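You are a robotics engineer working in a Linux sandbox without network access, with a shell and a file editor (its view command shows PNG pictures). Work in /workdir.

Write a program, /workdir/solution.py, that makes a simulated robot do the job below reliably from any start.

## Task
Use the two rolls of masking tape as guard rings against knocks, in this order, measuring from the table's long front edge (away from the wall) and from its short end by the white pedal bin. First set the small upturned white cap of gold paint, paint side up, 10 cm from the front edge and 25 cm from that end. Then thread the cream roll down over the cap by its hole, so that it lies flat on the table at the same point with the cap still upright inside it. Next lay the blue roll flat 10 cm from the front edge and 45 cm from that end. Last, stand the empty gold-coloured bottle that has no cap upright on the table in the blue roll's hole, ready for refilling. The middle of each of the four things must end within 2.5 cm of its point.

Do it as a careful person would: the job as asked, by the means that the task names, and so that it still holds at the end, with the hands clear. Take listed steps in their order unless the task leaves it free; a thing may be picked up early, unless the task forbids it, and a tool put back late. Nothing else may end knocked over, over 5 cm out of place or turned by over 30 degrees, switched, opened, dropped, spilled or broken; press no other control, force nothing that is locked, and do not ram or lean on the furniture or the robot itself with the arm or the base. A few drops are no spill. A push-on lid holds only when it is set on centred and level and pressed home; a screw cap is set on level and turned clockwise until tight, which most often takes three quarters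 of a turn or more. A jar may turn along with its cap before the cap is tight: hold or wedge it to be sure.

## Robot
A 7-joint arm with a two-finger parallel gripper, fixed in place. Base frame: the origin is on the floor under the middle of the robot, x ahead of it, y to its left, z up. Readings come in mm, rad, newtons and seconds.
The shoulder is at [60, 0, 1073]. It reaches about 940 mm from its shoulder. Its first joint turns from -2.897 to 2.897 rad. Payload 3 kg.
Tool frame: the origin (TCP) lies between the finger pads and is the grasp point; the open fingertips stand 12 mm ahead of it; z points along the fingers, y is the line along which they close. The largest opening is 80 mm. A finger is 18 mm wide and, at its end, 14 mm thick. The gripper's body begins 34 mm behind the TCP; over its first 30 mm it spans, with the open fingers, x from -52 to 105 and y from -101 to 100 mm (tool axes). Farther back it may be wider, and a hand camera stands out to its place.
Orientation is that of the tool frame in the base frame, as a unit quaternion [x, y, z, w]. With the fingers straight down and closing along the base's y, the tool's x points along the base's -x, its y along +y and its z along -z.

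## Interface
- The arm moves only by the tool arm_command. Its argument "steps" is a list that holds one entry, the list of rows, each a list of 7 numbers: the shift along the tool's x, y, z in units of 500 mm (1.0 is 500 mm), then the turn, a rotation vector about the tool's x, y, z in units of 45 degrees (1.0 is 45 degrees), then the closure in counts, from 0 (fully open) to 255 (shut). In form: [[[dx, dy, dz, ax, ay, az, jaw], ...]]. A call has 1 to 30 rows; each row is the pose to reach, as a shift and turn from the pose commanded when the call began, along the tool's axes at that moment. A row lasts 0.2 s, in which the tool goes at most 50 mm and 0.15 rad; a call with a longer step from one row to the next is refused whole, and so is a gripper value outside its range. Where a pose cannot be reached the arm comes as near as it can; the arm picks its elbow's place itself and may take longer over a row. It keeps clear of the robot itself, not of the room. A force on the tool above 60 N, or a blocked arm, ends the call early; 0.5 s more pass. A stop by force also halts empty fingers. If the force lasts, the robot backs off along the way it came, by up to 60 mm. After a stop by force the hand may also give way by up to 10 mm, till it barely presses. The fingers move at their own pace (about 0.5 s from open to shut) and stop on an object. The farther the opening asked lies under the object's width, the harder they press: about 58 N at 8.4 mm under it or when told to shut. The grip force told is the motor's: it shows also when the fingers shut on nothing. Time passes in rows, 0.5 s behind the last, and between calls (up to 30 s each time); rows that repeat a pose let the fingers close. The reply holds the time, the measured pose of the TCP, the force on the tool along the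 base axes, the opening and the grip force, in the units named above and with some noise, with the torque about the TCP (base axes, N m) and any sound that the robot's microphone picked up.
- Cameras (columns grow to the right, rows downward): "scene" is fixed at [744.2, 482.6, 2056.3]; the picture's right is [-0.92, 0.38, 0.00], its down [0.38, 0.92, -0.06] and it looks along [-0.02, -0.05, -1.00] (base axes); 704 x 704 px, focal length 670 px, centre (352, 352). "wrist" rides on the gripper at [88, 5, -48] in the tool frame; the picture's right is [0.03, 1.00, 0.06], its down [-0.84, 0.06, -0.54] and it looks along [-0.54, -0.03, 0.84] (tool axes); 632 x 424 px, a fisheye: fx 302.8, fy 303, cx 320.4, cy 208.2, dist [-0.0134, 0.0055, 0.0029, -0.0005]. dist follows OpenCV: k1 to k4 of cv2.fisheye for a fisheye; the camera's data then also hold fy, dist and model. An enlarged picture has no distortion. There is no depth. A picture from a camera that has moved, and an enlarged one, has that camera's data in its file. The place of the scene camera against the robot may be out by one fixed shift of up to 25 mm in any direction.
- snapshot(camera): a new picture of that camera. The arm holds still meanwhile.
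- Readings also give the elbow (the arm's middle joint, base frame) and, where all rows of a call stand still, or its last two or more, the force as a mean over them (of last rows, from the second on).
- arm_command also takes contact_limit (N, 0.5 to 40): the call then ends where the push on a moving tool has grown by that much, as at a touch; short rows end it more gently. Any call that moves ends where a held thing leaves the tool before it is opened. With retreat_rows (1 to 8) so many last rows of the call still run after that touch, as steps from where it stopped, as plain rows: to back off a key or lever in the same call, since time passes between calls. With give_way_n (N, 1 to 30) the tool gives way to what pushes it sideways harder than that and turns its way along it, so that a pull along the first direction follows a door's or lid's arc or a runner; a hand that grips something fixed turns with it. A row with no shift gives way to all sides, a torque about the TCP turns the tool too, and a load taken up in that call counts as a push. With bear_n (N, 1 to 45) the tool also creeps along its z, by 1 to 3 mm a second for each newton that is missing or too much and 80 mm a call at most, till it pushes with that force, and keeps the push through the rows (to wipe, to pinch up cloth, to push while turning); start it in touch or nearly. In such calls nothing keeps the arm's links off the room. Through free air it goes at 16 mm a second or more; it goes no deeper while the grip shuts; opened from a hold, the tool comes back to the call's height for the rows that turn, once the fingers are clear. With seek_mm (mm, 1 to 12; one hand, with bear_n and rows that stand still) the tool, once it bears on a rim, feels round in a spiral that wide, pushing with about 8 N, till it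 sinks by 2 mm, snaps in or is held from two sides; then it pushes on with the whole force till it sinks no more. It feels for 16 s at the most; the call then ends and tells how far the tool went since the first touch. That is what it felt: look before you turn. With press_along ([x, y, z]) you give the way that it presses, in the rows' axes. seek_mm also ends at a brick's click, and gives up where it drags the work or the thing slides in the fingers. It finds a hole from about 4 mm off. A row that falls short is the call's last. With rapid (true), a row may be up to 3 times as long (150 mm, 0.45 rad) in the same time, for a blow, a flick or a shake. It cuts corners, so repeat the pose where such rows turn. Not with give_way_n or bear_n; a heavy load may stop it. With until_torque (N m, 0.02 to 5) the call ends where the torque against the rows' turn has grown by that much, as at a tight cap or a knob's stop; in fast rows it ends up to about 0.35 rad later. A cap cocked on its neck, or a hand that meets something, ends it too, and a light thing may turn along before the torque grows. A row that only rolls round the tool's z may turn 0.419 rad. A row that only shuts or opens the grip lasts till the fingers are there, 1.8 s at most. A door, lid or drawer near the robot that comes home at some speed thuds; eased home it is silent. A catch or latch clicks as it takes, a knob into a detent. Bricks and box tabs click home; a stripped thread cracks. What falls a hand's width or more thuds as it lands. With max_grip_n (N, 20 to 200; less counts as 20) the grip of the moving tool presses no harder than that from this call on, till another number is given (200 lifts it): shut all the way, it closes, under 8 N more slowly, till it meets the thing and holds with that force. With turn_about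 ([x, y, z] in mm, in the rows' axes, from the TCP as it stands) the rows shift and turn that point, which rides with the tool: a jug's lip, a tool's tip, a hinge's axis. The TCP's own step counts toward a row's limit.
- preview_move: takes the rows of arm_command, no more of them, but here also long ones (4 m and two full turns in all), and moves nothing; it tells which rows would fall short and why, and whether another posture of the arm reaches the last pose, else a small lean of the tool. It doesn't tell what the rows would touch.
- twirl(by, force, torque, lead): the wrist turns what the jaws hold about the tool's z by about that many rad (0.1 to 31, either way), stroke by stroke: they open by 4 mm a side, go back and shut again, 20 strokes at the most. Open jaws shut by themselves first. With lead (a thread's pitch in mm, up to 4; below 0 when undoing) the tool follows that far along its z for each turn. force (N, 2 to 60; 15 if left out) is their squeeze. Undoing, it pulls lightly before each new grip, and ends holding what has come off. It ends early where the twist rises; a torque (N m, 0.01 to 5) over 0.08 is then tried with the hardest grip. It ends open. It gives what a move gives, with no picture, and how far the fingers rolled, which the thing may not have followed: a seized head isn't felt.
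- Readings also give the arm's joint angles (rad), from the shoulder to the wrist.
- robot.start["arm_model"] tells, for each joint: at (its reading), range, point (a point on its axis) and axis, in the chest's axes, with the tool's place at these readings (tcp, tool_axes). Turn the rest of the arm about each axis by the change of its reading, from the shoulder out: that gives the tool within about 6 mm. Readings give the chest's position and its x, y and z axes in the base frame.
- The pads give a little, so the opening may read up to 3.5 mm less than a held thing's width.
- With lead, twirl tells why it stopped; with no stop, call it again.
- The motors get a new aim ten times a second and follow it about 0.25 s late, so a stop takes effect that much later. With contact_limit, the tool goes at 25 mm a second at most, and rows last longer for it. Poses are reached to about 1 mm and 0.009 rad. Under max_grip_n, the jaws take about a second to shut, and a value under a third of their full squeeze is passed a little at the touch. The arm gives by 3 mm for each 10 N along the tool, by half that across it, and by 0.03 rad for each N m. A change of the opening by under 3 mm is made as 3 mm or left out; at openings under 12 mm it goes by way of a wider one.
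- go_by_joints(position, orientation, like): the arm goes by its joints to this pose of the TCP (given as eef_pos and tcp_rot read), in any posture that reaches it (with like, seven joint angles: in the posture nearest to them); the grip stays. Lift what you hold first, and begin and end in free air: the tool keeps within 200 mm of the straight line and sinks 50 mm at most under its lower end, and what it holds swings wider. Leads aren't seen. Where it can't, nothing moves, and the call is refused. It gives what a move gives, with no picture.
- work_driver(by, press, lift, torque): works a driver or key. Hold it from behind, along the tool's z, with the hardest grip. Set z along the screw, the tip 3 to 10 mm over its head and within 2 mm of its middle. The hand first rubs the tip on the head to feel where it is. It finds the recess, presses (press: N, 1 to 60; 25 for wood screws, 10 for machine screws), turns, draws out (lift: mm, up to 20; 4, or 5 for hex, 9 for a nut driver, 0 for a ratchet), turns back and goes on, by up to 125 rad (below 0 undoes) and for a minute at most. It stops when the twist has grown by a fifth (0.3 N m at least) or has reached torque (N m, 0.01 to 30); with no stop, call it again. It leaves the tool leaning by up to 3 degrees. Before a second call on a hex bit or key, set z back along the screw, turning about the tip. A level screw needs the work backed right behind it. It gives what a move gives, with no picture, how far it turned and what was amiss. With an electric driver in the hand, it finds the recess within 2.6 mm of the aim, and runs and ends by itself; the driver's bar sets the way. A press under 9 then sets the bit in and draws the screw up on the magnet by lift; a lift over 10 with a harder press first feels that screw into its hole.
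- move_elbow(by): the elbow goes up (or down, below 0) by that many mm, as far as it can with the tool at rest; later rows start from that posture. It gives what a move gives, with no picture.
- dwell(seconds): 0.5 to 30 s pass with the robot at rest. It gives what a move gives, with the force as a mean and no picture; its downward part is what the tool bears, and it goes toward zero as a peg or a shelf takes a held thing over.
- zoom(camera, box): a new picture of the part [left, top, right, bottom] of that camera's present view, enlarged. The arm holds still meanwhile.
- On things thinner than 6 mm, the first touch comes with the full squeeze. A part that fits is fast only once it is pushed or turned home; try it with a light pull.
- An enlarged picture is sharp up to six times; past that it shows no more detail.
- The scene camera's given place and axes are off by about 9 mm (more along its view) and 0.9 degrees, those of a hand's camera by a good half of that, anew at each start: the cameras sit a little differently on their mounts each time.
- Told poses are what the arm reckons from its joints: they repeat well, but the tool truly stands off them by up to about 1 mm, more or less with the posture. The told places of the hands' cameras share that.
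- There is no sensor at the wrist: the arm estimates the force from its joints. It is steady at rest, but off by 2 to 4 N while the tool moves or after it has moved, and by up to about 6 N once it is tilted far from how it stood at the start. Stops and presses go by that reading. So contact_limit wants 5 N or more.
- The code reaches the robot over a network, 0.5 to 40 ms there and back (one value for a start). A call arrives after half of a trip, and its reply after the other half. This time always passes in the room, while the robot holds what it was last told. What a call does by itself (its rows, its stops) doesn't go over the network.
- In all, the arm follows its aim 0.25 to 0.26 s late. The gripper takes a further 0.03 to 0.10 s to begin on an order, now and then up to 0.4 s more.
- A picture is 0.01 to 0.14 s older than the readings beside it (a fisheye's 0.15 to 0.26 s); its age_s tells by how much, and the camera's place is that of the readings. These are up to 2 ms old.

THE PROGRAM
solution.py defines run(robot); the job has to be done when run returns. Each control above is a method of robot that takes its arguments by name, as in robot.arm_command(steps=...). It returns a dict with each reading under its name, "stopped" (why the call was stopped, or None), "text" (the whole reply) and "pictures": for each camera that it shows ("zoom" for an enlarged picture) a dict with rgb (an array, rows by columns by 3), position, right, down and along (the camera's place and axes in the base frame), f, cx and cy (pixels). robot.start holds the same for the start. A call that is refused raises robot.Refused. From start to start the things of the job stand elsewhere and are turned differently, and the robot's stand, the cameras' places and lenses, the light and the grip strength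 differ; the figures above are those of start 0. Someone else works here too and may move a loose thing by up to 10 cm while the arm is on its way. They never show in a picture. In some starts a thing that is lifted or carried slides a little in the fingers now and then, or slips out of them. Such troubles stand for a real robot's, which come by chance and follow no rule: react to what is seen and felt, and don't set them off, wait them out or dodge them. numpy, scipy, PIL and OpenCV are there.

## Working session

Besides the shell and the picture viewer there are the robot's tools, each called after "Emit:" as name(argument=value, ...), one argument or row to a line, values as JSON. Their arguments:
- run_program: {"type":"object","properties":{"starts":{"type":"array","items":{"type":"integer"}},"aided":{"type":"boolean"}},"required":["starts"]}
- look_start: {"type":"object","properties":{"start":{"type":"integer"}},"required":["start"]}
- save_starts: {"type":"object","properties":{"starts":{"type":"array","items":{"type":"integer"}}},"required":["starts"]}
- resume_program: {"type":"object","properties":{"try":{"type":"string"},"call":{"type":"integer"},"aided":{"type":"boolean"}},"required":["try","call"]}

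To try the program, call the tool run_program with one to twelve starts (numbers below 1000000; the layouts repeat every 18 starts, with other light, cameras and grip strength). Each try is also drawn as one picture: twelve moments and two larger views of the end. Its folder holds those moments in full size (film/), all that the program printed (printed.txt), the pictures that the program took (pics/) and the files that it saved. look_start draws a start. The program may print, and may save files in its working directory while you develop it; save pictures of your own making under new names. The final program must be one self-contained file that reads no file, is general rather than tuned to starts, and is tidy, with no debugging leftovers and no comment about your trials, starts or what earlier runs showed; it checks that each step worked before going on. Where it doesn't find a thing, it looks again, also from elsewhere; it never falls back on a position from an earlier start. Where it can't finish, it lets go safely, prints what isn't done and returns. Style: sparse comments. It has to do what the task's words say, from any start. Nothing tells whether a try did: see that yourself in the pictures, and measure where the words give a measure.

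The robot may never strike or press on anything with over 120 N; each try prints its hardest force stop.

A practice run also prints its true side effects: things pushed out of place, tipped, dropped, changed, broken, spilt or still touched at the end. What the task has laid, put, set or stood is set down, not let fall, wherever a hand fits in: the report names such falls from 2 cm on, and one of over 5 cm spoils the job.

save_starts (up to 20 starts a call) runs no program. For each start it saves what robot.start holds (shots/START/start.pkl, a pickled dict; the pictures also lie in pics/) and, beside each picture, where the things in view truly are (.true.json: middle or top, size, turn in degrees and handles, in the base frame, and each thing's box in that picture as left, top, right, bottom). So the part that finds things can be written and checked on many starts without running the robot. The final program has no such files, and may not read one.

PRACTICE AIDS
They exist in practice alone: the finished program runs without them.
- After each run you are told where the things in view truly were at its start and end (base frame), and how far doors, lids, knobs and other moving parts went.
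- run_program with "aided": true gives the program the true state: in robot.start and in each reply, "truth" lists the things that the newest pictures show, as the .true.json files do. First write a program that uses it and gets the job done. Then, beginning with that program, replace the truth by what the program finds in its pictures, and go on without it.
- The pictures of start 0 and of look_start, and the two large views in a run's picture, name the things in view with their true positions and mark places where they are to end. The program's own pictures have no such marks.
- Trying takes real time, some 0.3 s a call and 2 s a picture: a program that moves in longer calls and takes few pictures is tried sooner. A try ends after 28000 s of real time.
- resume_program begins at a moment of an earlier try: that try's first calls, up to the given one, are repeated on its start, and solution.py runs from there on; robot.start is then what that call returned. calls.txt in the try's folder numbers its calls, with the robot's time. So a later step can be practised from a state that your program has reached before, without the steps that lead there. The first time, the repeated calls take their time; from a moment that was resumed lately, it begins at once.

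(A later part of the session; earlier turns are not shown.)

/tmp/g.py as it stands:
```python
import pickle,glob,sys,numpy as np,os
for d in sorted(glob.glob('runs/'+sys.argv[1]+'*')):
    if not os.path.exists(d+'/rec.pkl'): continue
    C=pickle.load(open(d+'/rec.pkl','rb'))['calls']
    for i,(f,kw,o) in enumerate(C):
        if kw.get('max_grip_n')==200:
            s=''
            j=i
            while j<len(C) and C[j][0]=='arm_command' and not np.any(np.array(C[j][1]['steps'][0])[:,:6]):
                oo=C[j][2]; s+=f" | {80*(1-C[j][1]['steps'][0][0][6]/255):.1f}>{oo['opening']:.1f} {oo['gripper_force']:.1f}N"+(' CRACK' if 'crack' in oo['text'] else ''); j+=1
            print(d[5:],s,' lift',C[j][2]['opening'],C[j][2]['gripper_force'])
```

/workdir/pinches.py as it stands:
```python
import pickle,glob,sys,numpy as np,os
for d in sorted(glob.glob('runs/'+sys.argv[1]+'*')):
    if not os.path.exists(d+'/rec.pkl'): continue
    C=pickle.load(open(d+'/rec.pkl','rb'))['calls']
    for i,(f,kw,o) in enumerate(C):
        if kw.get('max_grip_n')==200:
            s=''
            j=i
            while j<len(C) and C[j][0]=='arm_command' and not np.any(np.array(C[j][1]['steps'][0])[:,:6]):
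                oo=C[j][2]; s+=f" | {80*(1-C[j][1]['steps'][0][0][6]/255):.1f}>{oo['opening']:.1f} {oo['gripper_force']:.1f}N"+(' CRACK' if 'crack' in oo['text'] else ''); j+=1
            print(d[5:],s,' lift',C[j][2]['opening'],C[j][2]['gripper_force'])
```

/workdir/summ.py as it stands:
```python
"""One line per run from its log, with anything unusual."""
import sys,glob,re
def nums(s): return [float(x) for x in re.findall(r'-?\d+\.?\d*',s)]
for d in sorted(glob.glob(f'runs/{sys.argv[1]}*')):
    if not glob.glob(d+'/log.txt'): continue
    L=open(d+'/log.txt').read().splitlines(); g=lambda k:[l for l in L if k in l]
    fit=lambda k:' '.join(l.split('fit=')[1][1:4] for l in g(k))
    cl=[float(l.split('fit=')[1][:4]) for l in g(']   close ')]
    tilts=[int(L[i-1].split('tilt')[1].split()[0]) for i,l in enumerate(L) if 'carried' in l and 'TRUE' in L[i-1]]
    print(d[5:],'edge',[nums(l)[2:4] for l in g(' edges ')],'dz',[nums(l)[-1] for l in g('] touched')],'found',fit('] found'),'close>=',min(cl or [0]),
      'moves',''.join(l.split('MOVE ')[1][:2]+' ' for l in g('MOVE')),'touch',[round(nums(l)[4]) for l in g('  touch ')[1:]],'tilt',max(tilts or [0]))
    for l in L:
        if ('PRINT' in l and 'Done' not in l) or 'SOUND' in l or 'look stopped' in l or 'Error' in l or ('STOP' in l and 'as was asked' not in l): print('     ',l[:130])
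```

Emit:
run_program(
  starts=[40,48,49,50,51,52,53,59,61,62],
  aided=true,
)

```text
start 40: the program ran to its end; ended at 243 s after 135 calls; force stops 0; side effects: none; picture: runs/027_start40/film.png
truly, at the start (base frame, mm): upturned cap of gold paint middle [469.0, 530.0, 775.0], turned -80.0 degrees; bare front strip top [796.0, 478.0, 766.0], turned 3.0 degrees; masking tape middle [158.0, 556.0, 779.0], turned -7.0 degrees; masking tape middle [668.0, 519.0, 779.0], turned -35.0 degrees; empty uncapped paint bottle middle [530.0, 553.0, 814.0], turned -29.0 degrees
truly, at the end (base frame, mm): upturned cap of gold paint middle [268.0, 426.0, 775.0], turned -65.0 degrees; bare front strip top [796.0, 478.0, 766.0], turned 3.0 degrees; masking tape middle [264.0, 418.0, 779.0], turned -35.0 degrees; masking tape middle [468.0, 436.0, 779.0], turned -38.0 degrees; empty uncapped paint bottle middle [468.0, 435.0, 814.0], turned -30.0 degrees; turntable plate middle [404.0, 709.0, 809.0], turned to 0.0 degrees (shut 0.0, open 360.0); white mixing cup middle [561.0, 660.0, 782.0], turned 16.0 degrees; turntable stand middle [404.0, 709.0, 783.0], turned 49.0 degrees; wooden stir stick middle [193.0, 642.0, 767.0], turned 2.0 degrees; gold paint bottle cap middle [539.0, 837.0, 858.0], turned 16.0 degrees; stubby yellow brush middle [133.0, 651.0, 772.0], turned 16.0 degrees; rinse jar middle [450.0, 846.0, 811.0], turned 2.0 degrees; gold paint bottle middle [539.0, 837.0, 814.0], turned 16.0 degrees; blue mixing cup middle [297.0, 829.0, 782.0], turned 7.0 degrees
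truly, parts that move: turntable plate turns from 0 (shut) to 360 (open) degrees: 0 at the start, 0 to 0 on the way, 0 at the end
Starting again with the blue roll: the blue roll is not where it was.
Done: the cap stands in the cream roll and the bottle in the blue roll, each at its point.

start 48: the program ran to its end; ended at 216 s after 121 calls; force stops 0; side effects: none; picture: runs/027_start48/film.png
truly, at the start (base frame, mm): upturned cap of gold paint middle [567.0, 349.0, 776.0], turned 137.0 degrees; bare front strip top [857.0, 412.0, 767.0], turned -2.0 degrees; masking tape middle [173.0, 491.0, 779.0], turned 12.0 degrees; masking tape middle [708.0, 376.0, 779.0], turned 98.0 degrees; empty uncapped paint bottle middle [411.0, 369.0, 815.0], turned -107.0 degrees; wooden stir stick middle [283.0, 576.0, 768.0], turned 61.0 degrees; stubby yellow brush middle [232.0, 617.0, 773.0], turned 27.0 degrees; fine black brush middle [274.0, 702.0, 770.0], turned -3.0 degrees; turntable plate middle [496.0, 665.0, 810.0], turned to 0.0 degrees (shut 0.0, open 360.0); wide red brush middle [236.0, 755.0, 772.0], turned 1.0 degrees; turntable stand middle [496.0, 665.0, 784.0], turned -1.0 degrees
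truly, at the end (base frame, mm): upturned cap of gold paint middle [326.0, 404.0, 776.0], turned 107.0 degrees; bare front strip top [857.0, 412.0, 767.0], turned -2.0 degrees; masking tape middle [318.0, 399.0, 779.0], turned -3.0 degrees; masking tape middle [526.0, 397.0, 779.0], turned 144.0 degrees; empty uncapped paint bottle middle [525.0, 396.0, 815.0], turned -107.0 degrees; turntable plate middle [496.0, 665.0, 810.0], turned to 0.0 degrees (shut 0.0, open 360.0); turntable stand middle [496.0, 665.0, 784.0], turned -1.0 degrees; wooden stir stick middle [283.0, 576.0, 768.0], turned 61.0 degrees; white mixing cup middle [614.0, 702.0, 783.0], turned 45.0 degrees; stubby yellow brush middle [232.0, 617.0, 773.0], turned 27.0 degrees; gold paint bottle cap middle [613.0, 789.0, 859.0], turned 26.0 degrees; fine black brush middle [274.0, 702.0, 770.0], turned -3.0 degrees; gold paint bottle middle [613.0, 789.0, 815.0], turned 26.0 degrees
truly, parts that move: turntable plate turns from 0 (shut) to 360 (open) degrees: 0 at the start, 0 to 0 on the way, 0 at the end
Done: the cap stands in the cream roll and the bottle in the blue roll, each at its point.

start 49: the program ran to its end; ended at 226 s after 124 calls; force stops 0; side effects: none; picture: runs/027_start49/film.png
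truly, at the start (base frame, mm): upturned cap of gold paint middle [359.0, 472.0, 769.0], turned -43.0 degrees; bare front strip top [782.0, 520.0, 759.0], turned 5.0 degrees; masking tape middle [247.0, 552.0, 772.0], turned 31.0 degrees; masking tape middle [788.0, 516.0, 772.0], turned 168.0 degrees; empty uncapped paint bottle middle [349.0, 581.0, 807.0], turned 52.0 degrees; wooden stir stick middle [87.0, 609.0, 760.0], turned -1.0 degrees; stubby yellow brush middle [132.0, 687.0, 766.0], turned 10.0 degrees; fine black brush middle [115.0, 753.0, 762.0], turned 9.0 degrees
truly, at the end (base frame, mm): upturned cap of gold paint middle [255.0, 453.0, 769.0], turned -43.0 degrees; bare front strip top [782.0, 520.0, 759.0], turned 5.0 degrees; masking tape middle [249.0, 445.0, 772.0], turned 31.0 degrees; masking tape middle [453.0, 469.0, 772.0], turned 170.0 degrees; empty uncapped paint bottle middle [453.0, 468.0, 807.0], turned 52.0 degrees; white mixing cup middle [502.0, 690.0, 776.0], turned 61.0 degrees; turntable plate middle [382.0, 743.0, 802.0], turned to -0.0 degrees (shut 0.0, open 360.0); turntable stand middle [382.0, 743.0, 777.0], turned 47.0 degrees; gold paint bottle cap middle [498.0, 868.0, 852.0], turned 1.0 degrees; stubby yellow brush middle [132.0, 687.0, 766.0], turned 10.0 degrees; blue mixing cup middle [333.0, 843.0, 776.0], turned 28.0 degrees; gold paint bottle middle [498.0, 868.0, 808.0], turned 1.0 degrees; wooden stir stick middle [87.0, 609.0, 760.0], turned -1.0 degrees
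truly, parts that move: turntable plate turns from 0 (shut) to 360 (open) degrees: -0 at the start, -0 to -0 on the way, -0 at the end
Done: the cap stands in the cream roll and the bottle in the blue roll, each at its point.

start 50: the program ran to its end; ended at 264 s after 150 calls; force stops 0; side effects: none; picture: runs/027_start50/film.png
truly, at the start (base frame, mm): upturned cap of gold paint middle [598.0, 344.0, 774.0], turned -1.0 degrees; bare front strip top [874.0, 342.0, 765.0], turned -2.0 degrees; masking tape middle [244.0, 453.0, 777.0], turned -64.0 degrees; masking tape middle [797.0, 364.0, 777.0], turned -80.0 degrees; empty uncapped paint bottle middle [383.0, 473.0, 813.0], turned -176.0 degrees
truly, at the end (base frame, mm): upturned cap of gold paint middle [342.0, 335.0, 774.0], turned -1.0 degrees; bare front strip top [874.0, 342.0, 765.0], turned -2.0 degrees; masking tape middle [330.0, 332.0, 777.0], turned -66.0 degrees; masking tape middle [542.0, 328.0, 777.0], turned -79.0 degrees; empty uncapped paint bottle middle [541.0, 328.0, 813.0], turned -176.0 degrees; white mixing cup middle [606.0, 535.0, 782.0], turned 55.0 degrees; turntable plate middle [518.0, 608.0, 808.0], turned to 0.0 degrees (shut 0.0, open 360.0); turntable stand middle [518.0, 608.0, 782.0], turned 9.0 degrees; wooden stir stick middle [279.0, 551.0, 766.0], turned -6.0 degrees; gold paint bottle cap middle [638.0, 721.0, 857.0], turned 44.0 degrees; rinse jar middle [543.0, 732.0, 810.0], turned -38.0 degrees; gold paint bottle middle [638.0, 721.0, 813.0], turned 44.0 degrees; stubby yellow brush middle [231.0, 594.0, 771.0], turned -9.0 degrees
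truly, parts that move: turntable plate turns from 0 (shut) to 360 (open) degrees: 0 at the start, 0 to 0 on the way, 0 at the end
Starting again with the cream roll: the cream roll is not where it was.
Starting again with the blue roll: it slipped.
Done: the cap stands in the cream roll and the bottle in the blue roll, each at its point.

start 51: the program ran to its end; ended at 213 s after 119 calls; force stops 0; side effects: none; picture: runs/027_start51/film.png
truly, at the start (base frame, mm): upturned cap of gold paint middle [621.0, 353.0, 770.0], turned -149.0 degrees; bare front strip top [901.0, 352.0, 761.0], turned -5.0 degrees; masking tape middle [222.0, 489.0, 773.0], turned -42.0 degrees; masking tape middle [768.0, 393.0, 773.0], turned 73.0 degrees; empty uncapped paint bottle middle [446.0, 510.0, 809.0], turned 63.0 degrees; wooden stir stick middle [324.0, 598.0, 762.0], turned 33.0 degrees; stubby yellow brush middle [245.0, 606.0, 767.0], turned 23.0 degrees; fine black brush middle [314.0, 671.0, 764.0], turned -12.0 degrees; wide red brush middle [268.0, 736.0, 766.0], turned -2.0 degrees; turntable plate middle [557.0, 633.0, 804.0], turned to 0.0 degrees (shut 0.0, open 360.0); turntable stand middle [557.0, 633.0, 778.0], turned -20.0 degrees; blue mixing cup middle [440.0, 789.0, 777.0], turned -19.0 degrees; sanding block middle [219.0, 823.0, 776.0], turned 88.0 degrees
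truly, at the end (base frame, mm): upturned cap of gold paint middle [371.0, 369.0, 770.0], turned -120.0 degrees; bare front strip top [901.0, 352.0, 761.0], turned -5.0 degrees; masking tape middle [381.0, 370.0, 773.0], turned -43.0 degrees; masking tape middle [571.0, 353.0, 773.0], turned 74.0 degrees; empty uncapped paint bottle middle [571.0, 354.0, 809.0], turned 64.0 degrees; turntable plate middle [557.0, 633.0, 804.0], turned to 0.0 degrees (shut 0.0, open 360.0); turntable stand middle [557.0, 633.0, 778.0], turned -20.0 degrees; white mixing cup middle [714.0, 647.0, 777.0], turned -46.0 degrees; wooden stir stick middle [324.0, 598.0, 762.0], turned 33.0 degrees; gold paint bottle cap middle [677.0, 748.0, 853.0], turned 15.0 degrees; gold paint bottle middle [677.0, 748.0, 809.0], turned 15.0 degrees; rinse jar middle [559.0, 768.0, 806.0], turned 39.0 degrees; fine black brush middle [314.0, 671.0, 764.0], turned -12.0 degrees; stubby yellow brush middle [245.0, 606.0, 767.0], turned 23.0 degrees
truly, parts that move: turntable plate turns from 0 (shut) to 360 (open) degrees: 0 at the start, 0 to 0 on the way, 0 at the end
Done: the cap stands in the cream roll and the bottle in the blue roll, each at its point.

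start 52: the program ran to its end; ended at 217 s after 123 calls; force stops 0; side effects: none; picture: runs/027_start52/film.png
truly, at the start (base frame, mm): upturned cap of gold paint middle [547.0, 591.0, 763.0], turned -91.0 degrees; bare front strip top [824.0, 504.0, 754.0], turned 6.0 degrees; masking tape middle [135.0, 517.0, 765.0], turned -171.0 degrees; masking tape middle [525.0, 483.0, 765.0], turned -137.0 degrees; empty uncapped paint bottle middle [685.0, 593.0, 801.0], turned 79.0 degrees; wooden stir stick middle [147.0, 608.0, 754.0], turned -2.0 degrees; stubby yellow brush middle [238.0, 645.0, 760.0], turned -21.0 degrees; fine black brush middle [183.0, 708.0, 756.0], turned 1.0 degrees; turntable plate middle [420.0, 703.0, 796.0], turned to 0.0 degrees (shut 0.0, open 360.0)
truly, at the end (base frame, mm): upturned cap of gold paint middle [304.0, 420.0, 763.0], turned -91.0 degrees; bare front strip top [824.0, 504.0, 754.0], turned 6.0 degrees; masking tape middle [304.0, 411.0, 765.0], turned -173.0 degrees; masking tape middle [501.0, 443.0, 765.0], turned -137.0 degrees; empty uncapped paint bottle middle [502.0, 444.0, 801.0], turned 79.0 degrees; turntable plate middle [420.0, 703.0, 796.0], turned to 0.0 degrees (shut 0.0, open 360.0); white mixing cup middle [608.0, 674.0, 770.0], turned 43.0 degrees; turntable stand middle [420.0, 703.0, 771.0], turned -6.0 degrees; stubby yellow brush middle [238.0, 645.0, 760.0], turned -21.0 degrees; gold paint bottle cap middle [545.0, 857.0, 846.0], turned 4.0 degrees; blue mixing cup middle [334.0, 797.0, 770.0], turned -54.0 degrees; wooden stir stick middle [147.0, 608.0, 754.0], turned -2.0 degrees; fine black brush middle [183.0, 708.0, 756.0], turned 1.0 degrees; gold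 paint bottle middle [545.0, 857.0, 802.0], turned 4.0 degrees
truly, parts that move: turntable plate turns from 0 (shut) to 360 (open) degrees: 0 at the start, 0 to 0 on the way, 0 at the end
Done: the cap stands in the cream roll and the bottle in the blue roll, each at its point.

start 53: the program ran to its end; ended at 274 s after 159 calls; force stops 0; side effects: none; picture: runs/027_start53/film.png
truly, at the start (base frame, mm): upturned cap of gold paint middle [392.0, 516.0, 779.0], turned -130.0 degrees; bare front strip top [814.0, 393.0, 770.0], turned -1.0 degrees; masking tape middle [264.0, 479.0, 782.0], turned 39.0 degrees; masking tape middle [787.0, 399.0, 782.0], turned -169.0 degrees; empty uncapped paint bottle middle [460.0, 531.0, 818.0], turned -150.0 degrees; turntable plate middle [435.0, 635.0, 812.0], turned to 0.0 degrees (shut 0.0, open 360.0); turntable stand middle [435.0, 635.0, 787.0], turned -2.0 degrees; white mixing cup middle [556.0, 608.0, 786.0], turned -42.0 degrees; stubby yellow brush middle [184.0, 587.0, 776.0], turned -4.0 degrees; wooden stir stick middle [125.0, 558.0, 771.0], turned -16.0 degrees; fine black brush middle [205.0, 672.0, 773.0], turned -8.0 degrees
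truly, at the end (base frame, mm): upturned cap of gold paint middle [285.0, 375.0, 779.0], turned -100.0 degrees; bare front strip top [814.0, 393.0, 770.0], turned -1.0 degrees; masking tape middle [280.0, 369.0, 782.0], turned 69.0 degrees; masking tape middle [484.0, 372.0, 782.0], turned -152.0 degrees; empty uncapped paint bottle middle [485.0, 371.0, 818.0], turned -150.0 degrees; turntable plate middle [435.0, 635.0, 812.0], turned to 0.0 degrees (shut 0.0, open 360.0); white mixing cup middle [556.0, 608.0, 786.0], turned -42.0 degrees; turntable stand middle [435.0, 635.0, 787.0], turned -2.0 degrees; stubby yellow brush middle [184.0, 587.0, 776.0], turned -4.0 degrees; gold paint bottle cap middle [578.0, 765.0, 862.0], turned 4.0 degrees; gold paint bottle middle [578.0, 765.0, 818.0], turned 4.0 degrees; fine black brush middle [205.0, 672.0, 773.0], turned -8.0 degrees; blue mixing cup middle [368.0, 762.0, 786.0], turned -16.0 degrees; wooden stir stick middle [125.0, 558.0, 771.0], turned -16.0 degrees
truly, parts that move: turntable plate turns from 0 (shut) to 360 (open) degrees: 0 at the start, 0 to 0 on the way, 0 at the end
Starting again with the cream roll: the cream roll is not where it was.
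Starting again with the blue roll: it slipped.
Done: the cap stands in the cream roll and the bottle in the blue roll, each at its point.

start 59: the program ran to its end; ended at 235 s after 133 calls; force stops 0; side effects: none; picture: runs/027_start59/film.png
truly, at the start (base frame, mm): upturned cap of gold paint middle [620.0, 351.0, 767.0], turned -44.0 degrees; bare front strip top [903.0, 419.0, 758.0], turned -2.0 degrees; masking tape middle [270.0, 502.0, 771.0], turned -162.0 degrees; masking tape middle [835.0, 435.0, 771.0], turned -63.0 degrees; empty uncapped paint bottle middle [567.0, 542.0, 806.0], turned 23.0 degrees
truly, at the end (base frame, mm): upturned cap of gold paint middle [370.0, 408.0, 767.0], turned -37.0 degrees; bare front strip top [903.0, 419.0, 758.0], turned -2.0 degrees; masking tape middle [365.0, 402.0, 771.0], turned -131.0 degrees; masking tape middle [575.0, 403.0, 771.0], turned -65.0 degrees; empty uncapped paint bottle middle [574.0, 403.0, 806.0], turned 18.0 degrees; turntable plate middle [532.0, 668.0, 800.0], turned to 0.0 degrees (shut 0.0, open 360.0); turntable stand middle [532.0, 668.0, 775.0], turned 38.0 degrees; white mixing cup middle [699.0, 691.0, 774.0], turned 31.0 degrees; wooden stir stick middle [298.0, 602.0, 759.0], turned -21.0 degrees; gold paint bottle cap middle [682.0, 810.0, 850.0], turned 64.0 degrees; blue mixing cup middle [462.0, 788.0, 774.0], turned 26.0 degrees; fine black brush middle [282.0, 692.0, 761.0], turned -6.0 degrees; gold paint bottle middle [682.0, 810.0, 806.0], turned 64.0 degrees; stubby yellow brush middle [241.0, 646.0, 764.0], turned -8.0 degrees; black timer case middle [867.0, 691.0, 805.0], turned -41.0 degrees
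truly, parts that move: turntable plate turns from 0 (shut) to 360 (open) degrees: 0 at the start, 0 to 0 on the way, 0 at the end
Starting again with the cream roll: the cream roll is not where it was.
Done: the cap stands in the cream roll and the bottle in the blue roll, each at its point.

start 61: the program ran to its end; ended at 236 s after 131 calls; force stops 0; side effects: none; picture: runs/027_start61/film.png
truly, at the start (base frame, mm): upturned cap of gold paint middle [400.0, 426.0, 761.0], turned -154.0 degrees; bare front strip top [827.0, 466.0, 752.0], turned 4.0 degrees; masking tape middle [170.0, 494.0, 764.0], turned 53.0 degrees; masking tape middle [511.0, 484.0, 764.0], turned 120.0 degrees; empty uncapped paint bottle middle [740.0, 555.0, 799.0], turned -139.0 degrees
truly, at the end (base frame, mm): upturned cap of gold paint middle [301.0, 400.0, 761.0], turned -154.0 degrees; bare front strip top [827.0, 466.0, 752.0], turned 4.0 degrees; masking tape middle [298.0, 392.0, 764.0], turned 53.0 degrees; masking tape middle [500.0, 417.0, 764.0], turned 117.0 degrees; empty uncapped paint bottle middle [500.0, 418.0, 799.0], turned -138.0 degrees; turntable plate middle [446.0, 688.0, 794.0], turned to -0.0 degrees (shut 0.0, open 360.0); turntable stand middle [446.0, 688.0, 769.0], turned 21.0 degrees; white mixing cup middle [615.0, 700.0, 768.0], turned -6.0 degrees; wooden stir stick middle [183.0, 580.0, 752.0], turned -15.0 degrees; gold paint bottle cap middle [553.0, 816.0, 844.0], turned 22.0 degrees; gold paint bottle middle [553.0, 816.0, 800.0], turned 22.0 degrees; fine black brush middle [196.0, 694.0, 754.0], turned -10.0 degrees; rinse jar middle [436.0, 842.0, 797.0], turned 37.0 degrees
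truly, parts that move: turntable plate turns from 0 (shut) to 360 (open) degrees: -0 at the start, -0 to -0 on the way, -0 at the end
Starting again with the bottle: the bottle is not where it was.
Done: the cap stands in the cream roll and the bottle in the blue roll, each at its point.

start 62: the program ran to its end; ended at 239 s after 137 calls; force stops 0; side effects: none; picture: runs/027_start62/film.png
truly, at the start (base frame, mm): upturned cap of gold paint middle [750.0, -138.0, 777.0], turned 132.0 degrees; bare front strip top [900.0, -413.0, 767.0], turned -51.0 degrees; masking tape middle [559.0, 177.0, 780.0], turned 60.0 degrees; masking tape middle [865.0, -239.0, 780.0], turned -160.0 degrees; empty uncapped paint bottle middle [754.0, -67.0, 815.0], turned -45.0 degrees; wooden stir stick middle [647.0, 134.0, 768.0], turned -100.0 degrees; stubby yellow brush middle [717.0, 176.0, 774.0], turned -72.0 degrees; fine black brush middle [725.0, 254.0, 770.0], turned -52.0 degrees
truly, at the end (base frame, mm): upturned cap of gold paint middle [549.0, -14.0, 777.0], turned 132.0 degrees; bare front strip top [900.0, -413.0, 767.0], turned -51.0 degrees; masking tape middle [543.0, -7.0, 780.0], turned 64.0 degrees; masking tape middle [675.0, -168.0, 780.0], turned -157.0 degrees; empty uncapped paint bottle middle [673.0, -169.0, 815.0], turned -45.0 degrees; turntable plate middle [864.0, 32.0, 810.0], turned to -0.0 degrees (shut 0.0, open 360.0); turntable stand middle [864.0, 32.0, 784.0], turned -29.0 degrees; wooden stir stick middle [647.0, 134.0, 768.0], turned -100.0 degrees; stubby yellow brush middle [717.0, 176.0, 774.0], turned -72.0 degrees; white mixing cup middle [996.0, -70.0, 784.0], turned -81.0 degrees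; gold paint bottle cap middle [1041.0, 2.0, 859.0], turned -55.0 degrees; gold paint bottle middle [1041.0, 2.0, 815.0], turned -55.0 degrees; fine black brush middle [725.0, 254.0, 770.0], turned -52.0 degrees; wide red brush middle [789.0, 243.0, 772.0], turned -47.0 degrees
truly, parts that move: turntable plate turns from 0 (shut) to 360 (open) degrees: -0 at the start, -0 to -0 on the way, -0 at the end
Starting again with the cream roll: the cream roll is not where it was.
Done: the cap stands in the cream roll and the bottle in the blue roll, each at its point.
```

```bash
cd /workdir && python summ.py 027 | grep -v "left the tool" | uniq | head -40; sed -i "s/glob.glob('runs\/02\[0-4\]\*')+glob.glob('runs\/019\*')/glob.glob('runs\/'+sys.argv[1]+'*')/" /tmp/g.py; cp /tmp/g.py pinches.py; python pinches.py 027
```

```text
027_start40 edge [[3.38, 5.9]] dz [-1.19] found .83 .95 .95 .84 close>= 0.0 moves ca cr bl bl bo  touch [0, 0, 0, 0] tilt 0
      [85 30] PRINT Starting again with the blue roll: the blue roll is not where it was.
027_start48 edge [[3.56, 9.32]] dz [0.62] found .78 .96 .93 .87 close>= 0.77 moves ca cr bl bo  touch [0, 0, 0, 0] tilt 0
027_start49 edge [[3.74, 8.12]] dz [-0.54] found .76 .93 .92 .79 close>= 0.79 moves ca cr bl bo  touch [0, 0, 1, 0] tilt 14
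027_start50 edge [[3.66, 9.39]] dz [-1.09] found .79 .96 .93 .88 close>= 0.13 moves ca cr cr bl bl bo  touch [0, 0, 0, 0] tilt 1
      [61 27] PRINT Starting again with the cream roll: the cream roll is not where it was.
      [102 32] PRINT Starting again with the blue roll: it slipped.
027_start51 edge [[3.68, 7.5]] dz [-0.89] found .74 .94 .91 .82 close>= 0.77 moves ca cr bl bo  touch [0, 0, 0, -2] tilt 1
027_start52 edge [[3.23, 8.11]] dz [-2.55] found .66 .91 .90 .80 close>= 0.68 moves ca cr bl bo  touch [1, 0, 0, 1] tilt 1
027_start53 edge [[3.72, 10.73]] dz [-1.21] found .85 .96 .94 .89 close>= 0.1 moves ca cr cr bl bl bo  touch [0, 0, 0, 0] tilt 2
      [61 26] PRINT Starting again with the cream roll: the cream roll is not where it was.
      [104 31] PRINT Starting again with the blue roll: it slipped.
027_start59 edge [[3.8, 9.23]] dz [-0.89] found .77 .93 .92 .81 close>= 0.19 moves ca cr cr bl bo  touch [0, 0, 0, 0] tilt 16
      [61 26] PRINT Starting again with the cream roll: the cream roll is not where it was.
027_start61 edge [[4.2, 7.62]] dz [0.3] found .89 .96 .96 .90 close>= 0.0 moves ca cr bl bo bo  touch [0, 0, 0, 0] tilt 0
      [105 31] PRINT Starting again with the bottle: the bottle is not where it was.
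027_start62 edge [[4.54, 8.27]] dz [0.12] found .84 .94 .93 .87 close>= 0.15 moves ca cr cr bl bo  touch [0, 0, 0, 0] tilt 3
      [63 28] PRINT Starting again with the cream roll: the cream roll is not where it was.
027_start40  | 41.4>40.8 0.1N | 38.5>37.8 0.0N | 35.5>36.2 6.4N  lift 36.2 7.2
027_start48  | 40.8>40.9 0.0N | 38.6>38.0 0.1N | 35.7>36.1 5.3N  lift 36.1 5.1
027_start49  | 41.4>41.8 0.0N | 39.5>38.9 0.1N | 36.6>35.9 0.7N | 40.7>41.1 0.1N | 38.8>38.1 0.0N | 35.8>35.5 4.1N  lift 35.5 4.2
027_start49  | 40.7>41.1 0.1N | 38.8>38.1 0.0N | 35.8>35.5 4.1N  lift 35.5 4.2
027_start50  | 41.1>41.0 0.2N | 38.7>38.2 0.1N | 35.9>36.0 6.1N  lift 36.0 6.0
027_start51  | 41.4>40.9 0.2N | 38.6>37.9 0.1N | 35.6>36.0 4.9N  lift 36.0 4.9
027_start52  | 40.6>40.9 0.0N | 38.6>38.1 0.1N | 35.8>35.8 1.9N  lift 35.8 2.1
027_start53  | 41.1>41.0 0.1N | 38.7>38.0 0.1N | 35.7>36.8 5.1N  lift 36.8 4.9
027_start59  | 41.1>41.0 0.1N | 38.7>38.1 0.1N | 35.8>36.5 6.1N  lift 36.5 6.5
027_start61  | 41.4>40.9 0.1N | 38.6>38.1 0.0N | 35.8>36.3 4.2N  lift 36.3 4.4
027_start62  | 41.1>40.7 0.1N | 38.4>37.8 0.0N | 35.5>35.8 5.5N  lift 35.8 5.7
```

```bash
cd /workdir && cat final.sh && wc core.py && sed -n 1,420p core.py
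```

```text
#!/bin/bash
cd /workdir; grep -v '\bnote(' core.py > solution.py; python -c "import solution"; python -m pyflakes solution.py 2>/dev/null; awk 'length>120{print FILENAME": "FNR" long"}' solution.py
 1149  5909 52492 core.py
"""Put guard rings of masking tape round the cap of gold paint and the empty bottle.

Lengths are in mm, in the base frame. A pose is [x, y, z, yaw, lean x, lean y]: the fingers point
down, are turned by yaw and then lean towards the level vector lean, by its length in radians.
"""
import contextlib
import itertools
from dataclasses import dataclass, field, replace

import cv2
import numpy as np
from numpy.linalg import norm
from scipy.optimize import least_squares
from scipy.spatial.transform import Rotation

# Thing, and its point as (from the short end, from the front edge).
STEPS = (("cap", (250, 100)), ("cream roll", (250, 100)), ("blue roll", (450, 100)), ("bottle", (450, 100)))
CENTRED_ON = {"cream roll": "cap", "bottle": "blue roll"}
NEAR_ENOUGH, NEAR_ENOUGH_TO_BUILD_ON = 20, 8
MOST_MOVES, MOST_SETBACKS = 24, 9
ROUGH_TABLE_HEIGHT = 760
TRAVEL_HEIGHT = 150

SHOULDER = np.array([60.0, 0.0, 1073.0])
EASY_REACH = 750
WRIST_REACH, WRIST_BACK, WRIST_SIDE = 706, 207, 88
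YAW_MIDDLE, YAW_SPAN = np.radians(45), np.radians(140)
PAD_MIDDLE, FINGERTIP, FINGER_THICKNESS = 3, 12, 14.5
LEAST_JAW_STEP = 2.3

# Mixes of log red, green and blue.
BRIGHT, WHITE, PALE, BLUE, GOLD = (0.4, 0.5, 0.1), (-0.5, 0, 1.3), (-0.6, 1.1, 0.5), (-0.7, 0, 0.7), (-0.3, 1, -0.7)


@dataclass(frozen=True)
class Kind:
    radius: float
    hole: float
    height: float
    rims: tuple  # edges seen from above: (radius, colour mix, weight; above 0 if the mix rises outwards)
    contrast: float
    least_fit: float
    grip_depth: float
    grip_force: float  # 0 if it is too thin for even the least squeeze


KINDS = {
    "cap": Kind(16.5, 0, 19, ((13, WHITE, 0.6), (16.3, WHITE, -0.4)), 0.05, 0.52, 3, 20),
    "cream roll": Kind(57, 38, 25.5, ((38, PALE, 0.5), (57.3, PALE, -0.5)), 0.04, 0.68, 0, 40),
    "blue roll": Kind(57, 38, 25.5, ((38, BRIGHT, 0.2), (42.3, BLUE, 0.5), (57.3, WHITE, -0.3)), 0.04, 0.65, 0, 40),
    "bottle": Kind(18.5, 0, 96, ((12.2, BRIGHT, 1),), 0.15, 0.62, 28, 0),
}


class GiveUp(Exception):
    pass


class Setback(Exception):
    pass


# ---------------------------------------------------------------- geometry

def unit(angle):
    return np.stack([np.cos(angle), np.sin(angle)], -1)


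def bearing(point):
    return np.arctan2(point[1] - SHOULDER[1], point[0] - SHOULDER[0])


def at_height(xy, z):
    xy = np.asarray(xy, float)
    return np.concatenate([xy, np.broadcast_to(z, xy.shape[:-1])[..., None]], -1)


def grid(middle, half, step):
    ticks = np.arange(-half, half + step / 2, step)
    return np.stack(np.meshgrid(ticks, ticks), -1) + middle


def circle(radius, count=36):
    return radius * unit(np.arange(count) * 2 * np.pi / count)


def swing(lean):
    return Rotation.from_rotvec([lean[1], -lean[0], 0]).as_matrix()


def lean_of(direction):
    level = max(norm(direction[:2]), 1e-9)
    return direction[:2] / level * np.arctan2(level, -direction[2])


def axes_of(pose):
    return swing(pose[4:]) @ Rotation.from_euler("z", pose[3]).as_matrix() @ np.diag([-1.0, 1.0, -1.0])


def pose_of(position, axes):
    """The yaw is unwrapped to lie within the travel of the last joint."""
    lean = lean_of(axes[:, 2])
    ahead = swing(lean).T @ -axes[:, 0]
    middle = bearing(position) + YAW_MIDDLE
    yaw = middle + (np.arctan2(ahead[1], ahead[0]) - middle + np.pi) % (2 * np.pi) - np.pi
    return np.r_[position, yaw, lean]


def shifted(pose, xy=(0, 0), up=0):
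    return pose + np.r_[xy, up, 0, 0, 0]


def reachable(pose):
    along = axes_of(pose)[:, 2]
    flange = pose[:3] - WRIST_BACK * along - SHOULDER
    stretch = np.hypot(flange @ along, norm(np.cross(flange, along)) - WRIST_SIDE)
    return 230 < stretch < WRIST_REACH and abs(pose[3] - bearing(pose) - YAW_MIDDLE) < YAW_SPAN


class Table:
    """u runs along the front edge from the bin's end, v from the front edge towards the wall."""

    def __init__(self, corner, angle, z):
        self.corner, self.angle, self.z = corner, angle, z
        self.axes = unit(np.array([angle, angle + np.pi / 2]))

    def to_base(self, uv):
        return self.corner + np.asarray(uv, float) @ self.axes

    def from_base(self, xy):
        return (xy - self.corner) @ self.axes.T


@dataclass
class Thing:
    name: str
    foot: np.ndarray
    scale: float = 1.0
    fit: float = 0.0
    slope: np.ndarray = field(default_factory=lambda: np.zeros(2))
    heading: float = 0.0

    def __post_init__(self):
        self.kind = KINDS[self.name]
        self.xy = self.foot[:2]
        self.radius, self.hole, self.height = self.scale * np.array(
            [self.kind.radius, self.kind.hole, self.kind.height])
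        self.top = self.rim_middle = self.foot + (0, 0, self.height)
        self.width = self.radius - self.hole if self.hole else 2 * self.radius
        self.seen, self.clear = self.fit >= self.kind.least_fit, self.fit >= self.kind.least_fit + 0.17

    def upright_at(self, foot):
        return Thing(self.name, foot, self.scale)

    def as_held(self, pose):
        return self

    def grip_angles(self):
        """Pairs of a yaw, counted from the thing's bearing, and a lean."""
        return itertools.product(np.radians(range(-90, 181, 10)), np.radians(range(0, 43, 3)))

    def grip_spots(self, closing):
        wall = (self.radius + self.hole) / 2 * closing / norm(closing)
        return [self.xy - wall, self.xy + wall] if self.hole else [self.xy]

    def beyond_rim(self, offsets, radius):
        return norm(offsets, axis=-1) - radius * self.scale

    def rise_at(self, xy):
        return (xy - self.xy) @ self.slope

    def lies_on(self, other):
        return self.hole > 0 and self.top[2] > other.top[2] and self.side_gaps(other.xy) < other.radius - 2.5

    def side_gaps(self, points):
        out = norm(points[..., :2] - self.xy, axis=-1)
        return np.maximum(np.maximum(out - self.radius, self.hole - out), 0)

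    def gap(self, points):
        return np.hypot(self.side_gaps(points), np.maximum(points[..., 2] - self.top[2], 0)).min()

    def underside(self):
        return self.foot + at_height(np.vstack([circle(self.radius, 48), circle(self.hole)]), 0)


class Fallen(Thing):
    """The bottle on its side, with its neck towards heading. Its radius is then half its length."""

    def __post_init__(self):
        super().__post_init__()
        self.kind = replace(self.kind, rims=((self.kind.radius, GOLD, -1),), contrast=0.008, grip_depth=14)
        self.radius, self.height = self.height / 2, self.width
        self.top, self.rim_middle = self.foot + (0, 0, self.height), self.foot + (0, 0, self.height / 2)
        self.axes = unit(self.heading + np.array([0, np.pi / 2]))

    def as_held(self, pose):
        """Fingers that lean far towards its base can stand it up."""
        if pose[4:] @ self.axes[0] > -np.radians(46):
            return self
        mouth = self.rim_middle + np.r_[self.radius * self.axes[0], 0]
        return replace(self.upright_at(mouth - (0, 0, 2 * self.radius)), slope=-np.pi / 2 * self.axes[0])

    def grip_angles(self):
        lengthwise = (self.heading - bearing(self.xy)) % np.pi
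        return itertools.product((lengthwise, lengthwise - np.pi), np.radians(range(0, 49, 3)))

    def grip_spots(self, closing):
        return [self.xy + share * self.radius * self.axes[0] for share in (0.33, 0, -0.5)]

    def beyond_rim(self, offsets, radius):
        along, across = np.moveaxis(offsets @ self.axes.T, -1, 0)
        half_width = radius * self.scale * np.interp(along / self.radius, (0.5, 0.77), (1, 0.74))
        return np.maximum(np.abs(along) - self.radius, np.abs(across) - half_width)

    def side_gaps(self, points):
        local = np.abs((points[..., :2] - self.xy) @ self.axes.T)
        return norm(np.maximum(local - (self.radius, self.width / 2), 0), axis=-1)

    def underside(self):
        return self.foot + at_height(grid(0, 1, 0.2).reshape(-1, 2) * (self.radius, self.width / 2) @ self.axes, 0)


# ---------------------------------------------------------------- pictures

def blur(image, sigma):
    return cv2.GaussianBlur(np.asarray(image, np.float32), (0, 0), sigma)


def shrink(mask, size):
    return cv2.erode(mask.astype(np.uint8), np.ones((size, size)))


def disc(size):
    return cv2.getStructuringElement(cv2.MORPH_ELLIPSE, (size, size))


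class Shot:
    """A picture with its camera. Given the arm, the parts that show the hand are left out."""

    def __init__(self, picture, arm=None):
        self.rgb = np.asarray(picture["rgb"], np.float32)
        self.told_eye = np.array(picture["position"], float)
        self.told_axes = Rotation.from_matrix(
            np.column_stack([picture[k] for k in ("right", "down", "along")])).as_matrix()
        self.focal = np.array([picture["f"], picture.get("fy", picture["f"])], float)
        self.middle = np.array([picture["cx"], picture["cy"]], float) - 0.5
        self.dist = picture["dist"] if picture.get("model") == "fisheye" else None
        self.remount(arm.mount_error if arm else np.zeros(6))
        self.clear = np.ones(self.rgb.shape[:2], np.float32)
        if arm:
            self.clear[self.hidden_by(arm)] = 0

    def remount(self, error):
        self.eye = self.told_eye + self.told_axes @ error[:3]
        self.axes = self.told_axes @ Rotation.from_rotvec(error[3:]).as_matrix()

    def bend(self, angle):
        return 1 + np.polyval([*self.dist[::-1], 0], np.minimum(angle, 1.3) ** 2)

    def project(self, points):
        local = (points - self.eye) @ self.axes
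        side, depth = local[..., :2], local[..., 2:]
        if self.dist is None:
            return side / np.maximum(depth, 1) * self.focal + self.middle
        radius = np.maximum(np.hypot(side[..., :1], side[..., 1:]), 1e-9)
        angle = np.arctan2(radius, depth)
        return side * (angle * self.bend(angle) / radius) * self.focal + self.middle

    def local_rays(self, pixels):
        side = (pixels - self.middle) / self.focal
        radius = np.maximum(norm(side, axis=-1, keepdims=True), 1e-9)
        angle = np.arctan(radius) if self.dist is None else radius / self.bend(radius / self.bend(radius))
        return np.concatenate([side / radius * np.sin(angle), np.cos(angle)], -1)

    def hidden_by(self, arm):
        local = self.local_rays(np.indices(self.clear.shape)[::-1].transpose(1, 2, 0))
        hidden = shrink((local[..., 2] > np.cos(0.8)) | (blur(self.rgb.max(-1), 1) > 10), 11) == 0
        rays, eye = local @ self.axes.T @ arm.axes, (self.eye - arm.pose[:3]) @ arm.axes
        for x in (-12, 0, 12):
            hit = eye + rays * ((x - eye[0]) / np.minimum(rays[..., :1], -1e-6))
            out, z = np.abs(hit[..., 1]) - arm.opening / 2, hit[..., 2]
            hidden |= (z < -24) | ((z < 17) & (out > -5) & (out < 21 + np.clip(-z, 0, 12)))
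        return hidden

    def sample(self, points):
        """The colours at a 2-D array of points, and which of them are in view."""
        pixels = self.project(points).astype(np.float32)
        return (cv2.remap(self.rgb, pixels, None, cv2.INTER_LINEAR, borderMode=cv2.BORDER_REPLICATE),
                cv2.remap(self.clear, pixels, None, cv2.INTER_LINEAR) > 0.99)

    def weight(self, points):
        """Up to 1 where a level surface at these points is seen closely and squarely."""
        away = self.eye - points
        return np.clip(self.focal[0] * away[..., 2] / np.sum(away ** 2, -1), 0, 1).astype(np.float32) ** 2


# ---------------------------------------------------------------- the camera's mount and the table

def landmarks(shot, z, step=1.4):
    plane = at_height(grid(shot.eye[:2], 500, step), z)
    rgb, seen = shot.sample(plane)
    grey = np.log(rgb.mean(-1) + 10)
    grey = np.clip(128 + 130 * (grey - blur(grey, 25)), 0, 255).astype(np.uint8)
    marks, codes = cv2.SIFT_create(1500, contrastThreshold=0.02).detectAndCompute(grey, shrink(seen, 9))
    xy = plane[0, 0, :2] + step * np.array([m.pt for m in marks]).reshape(-1, 2)
    return shot.local_rays(shot.project(at_height(xy, z))), codes


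def calibrate(shots, z, touched):
    """The hand camera's mounting error and the table's height, from marks seen in several shots.

    z is the table's height: exact if it was touched, else only rough.
    """
    marks = [landmarks(shot, z) for shot in shots]
    pairs, local = [], []
    for i, j in itertools.combinations([k for k, (rays, _) in enumerate(marks) if len(rays) > 1], 2):
        for best, second in cv2.BFMatcher().knnMatch(marks[i][1], marks[j][1], k=2):
            if best.distance < 0.75 * second.distance and norm(shots[i].eye - shots[j].eye) > 50:
                pairs.append((i, j))
                local.append((marks[i][0][best.queryIdx], marks[j][0][best.trainIdx]))
    if len(pairs) < 60:
        raise Setback("the views have too little in common")
    pairs, local = np.array(pairs), np.array(local)
    told_eyes = np.array([shot.told_eye for shot in shots])[pairs]
    told_axes = np.array([shot.told_axes for shot in shots])[pairs]

    def triangulate(error):
        eyes = told_eyes + told_axes @ error[:3]
        rays = np.einsum("nkij,nkj->nki", told_axes, local @ Rotation.from_rotvec(error[3:]).as_matrix().T)
        base, normal = eyes[:, 1] - eyes[:, 0], np.cross(rays[:, 0], rays[:, 1])
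        levers = np.cross(base[:, None], rays)
        depth = np.sum(levers[:, 1] * normal, 1) / np.sum(normal ** 2, 1)
        return np.sum(base * normal, 1) / norm(levers, axis=(1, 2)), eyes[:, 0, 2] + rays[:, 0, 2] * depth

    def solve(start, good, gate, on_table=None):
        def residuals(error):
            miss, heights = triangulate(error)
            off_table = 0 if on_table is None else heights[on_table].mean() - z
            return np.r_[miss[good] * 4 / gate, error / spread, np.full(100, off_table)]

        return least_squares(residuals, start, loss="soft_l1", x_scale=spread).x

    spread = np.array([5, 5, 8, 0.01, 0.01, 0.01])
    error = np.zeros(6)
    miss, heights = triangulate(error)
    for gate in (0.06, 0.015, 0.006):
        good = (np.abs(miss) < gate) & (heights > -200) & (heights < z + 150)
        error = solve(error, good, gate)
        miss, heights = triangulate(error)
    on_table = max((good & (np.abs(heights - level) < 4) for level in z + np.arange(-60, 61)), key=np.sum)
    if on_table.sum() < 20:
        raise Setback("no table top is in view")
    if touched:
        return solve(error, good, gate, on_table), z
    return error, np.median(heights[on_table])


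def agreements(shots, points):
    """For each shot, how well its texture at these points matches the others', and its weight."""
    details, weights = [], []
    for shot in shots:
        rgb, seen = shot.sample(points)
        grey = np.log(rgb.mean(-1) + 10)
        detail = blur(grey, 0.8) - blur(grey, 2.5)
        details.append(detail / np.sqrt(blur(detail ** 2, 3) + 1e-5))
        weights.append(shrink(seen, 5) * np.sqrt(shot.weight(points)))
    total = sum(detail * weight for detail, weight in zip(details, weights))
    matches = []
    for detail, weight in zip(details, weights):
        rest = total - detail * weight
        matches.append(blur(detail * rest, 2.5) / np.sqrt(blur(detail ** 2, 2.5) * blur(rest ** 2, 2.5) + 1e-3))
    return np.array(matches), np.array(weights)


def agreement(shots, points):
    """Near 1 where the points lie on a real, textured surface."""
    matches, weights = agreements(shots, points)
    return np.sum(matches * weights, 0) / (weights.sum(0) + 1e-3) * (np.sum(weights > 0.15, 0) >= 3)


def rough_table(shots, z):
    """The table's near corner: where two straight borders of the surface at height z meet."""
    xy = grid(np.mean([shot.eye[:2] for shot in shots], 0), 700, 2.5)
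    level = cv2.morphologyEx(np.uint8(agreement(shots, at_height(xy, z)) > 0.7), cv2.MORPH_OPEN, disc(11))
    _, labels, stats, _ = cv2.connectedComponentsWithStats(level)
    areas = np.r_[0, stats[1:, cv2.CC_STAT_AREA]]
    if areas.max() < 5000:
        raise Setback("too little of the table top is in view")
    top = xy[labels == np.argmax(areas)][::3]
    angles = np.radians(np.arange(360))
    along = top @ unit(angles).T
    border = np.percentile(along, 1, axis=0)
    length = np.sum((along > border) & (along < border + 12), axis=0)
    corners = border[:, None] * unit(angles) + np.roll(border, -90)[:, None] * unit(angles + np.pi / 2)
    filled = np.array([np.sum(norm(top - corner, axis=1) < 100) for corner in corners])
    best = np.argmax(length * np.roll(length, -90) * filled * (norm(corners - SHOULDER[:2], axis=1) < 900))
    return Table(corners[best], angles[best], z)


def edge_fits(shots, table, axis, along, turns, shifts):
    """The strength of lines near the front edge (axis 0) or the end (axis 1), by turn and shift."""
    across = np.arange(-70, 71.0)
    sign = 1 - 2 * axis
    points = at_height(table.to_base(np.stack(np.meshgrid(along, across, indexing="ij"), -1)[..., ::sign]), table.z)
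    total = count = 0
    for shot in shots:
        rgb, seen = shot.sample(points)
        tones = np.log(rgb + 8) @ np.float32([BRIGHT, (1.5, -1.5, 0), (0, 1, -1)]).T
        slope = np.gradient(cv2.GaussianBlur(tones, (0, 0), sigmaX=1, sigmaY=2), axis=1)
        weight = shrink(seen, 9) * shot.weight(points)
        total, count = total + weight * np.tanh(norm(slope, axis=-1) / 0.1), count + weight
    lines = shifts + sign * turns[:, None] * along[:, None, None]
    return np.mean([np.interp(line, across, row) for line, row in zip(lines, total / (count + 0.01))], 0)


def exact_table(shots, table):
    turns, shifts = np.radians(np.arange(-3.5, 3.51, 0.05)), np.arange(-30, 30, 0.5)
    front = edge_fits(shots, table, 0, np.arange(20, 800, 4.0), turns, shifts)
    end = edge_fits(shots, table, 1, np.arange(20, 500, 4.0), turns, shifts)
    best = np.argmax(front.max(1) + 0.6 * end.max(1))
```

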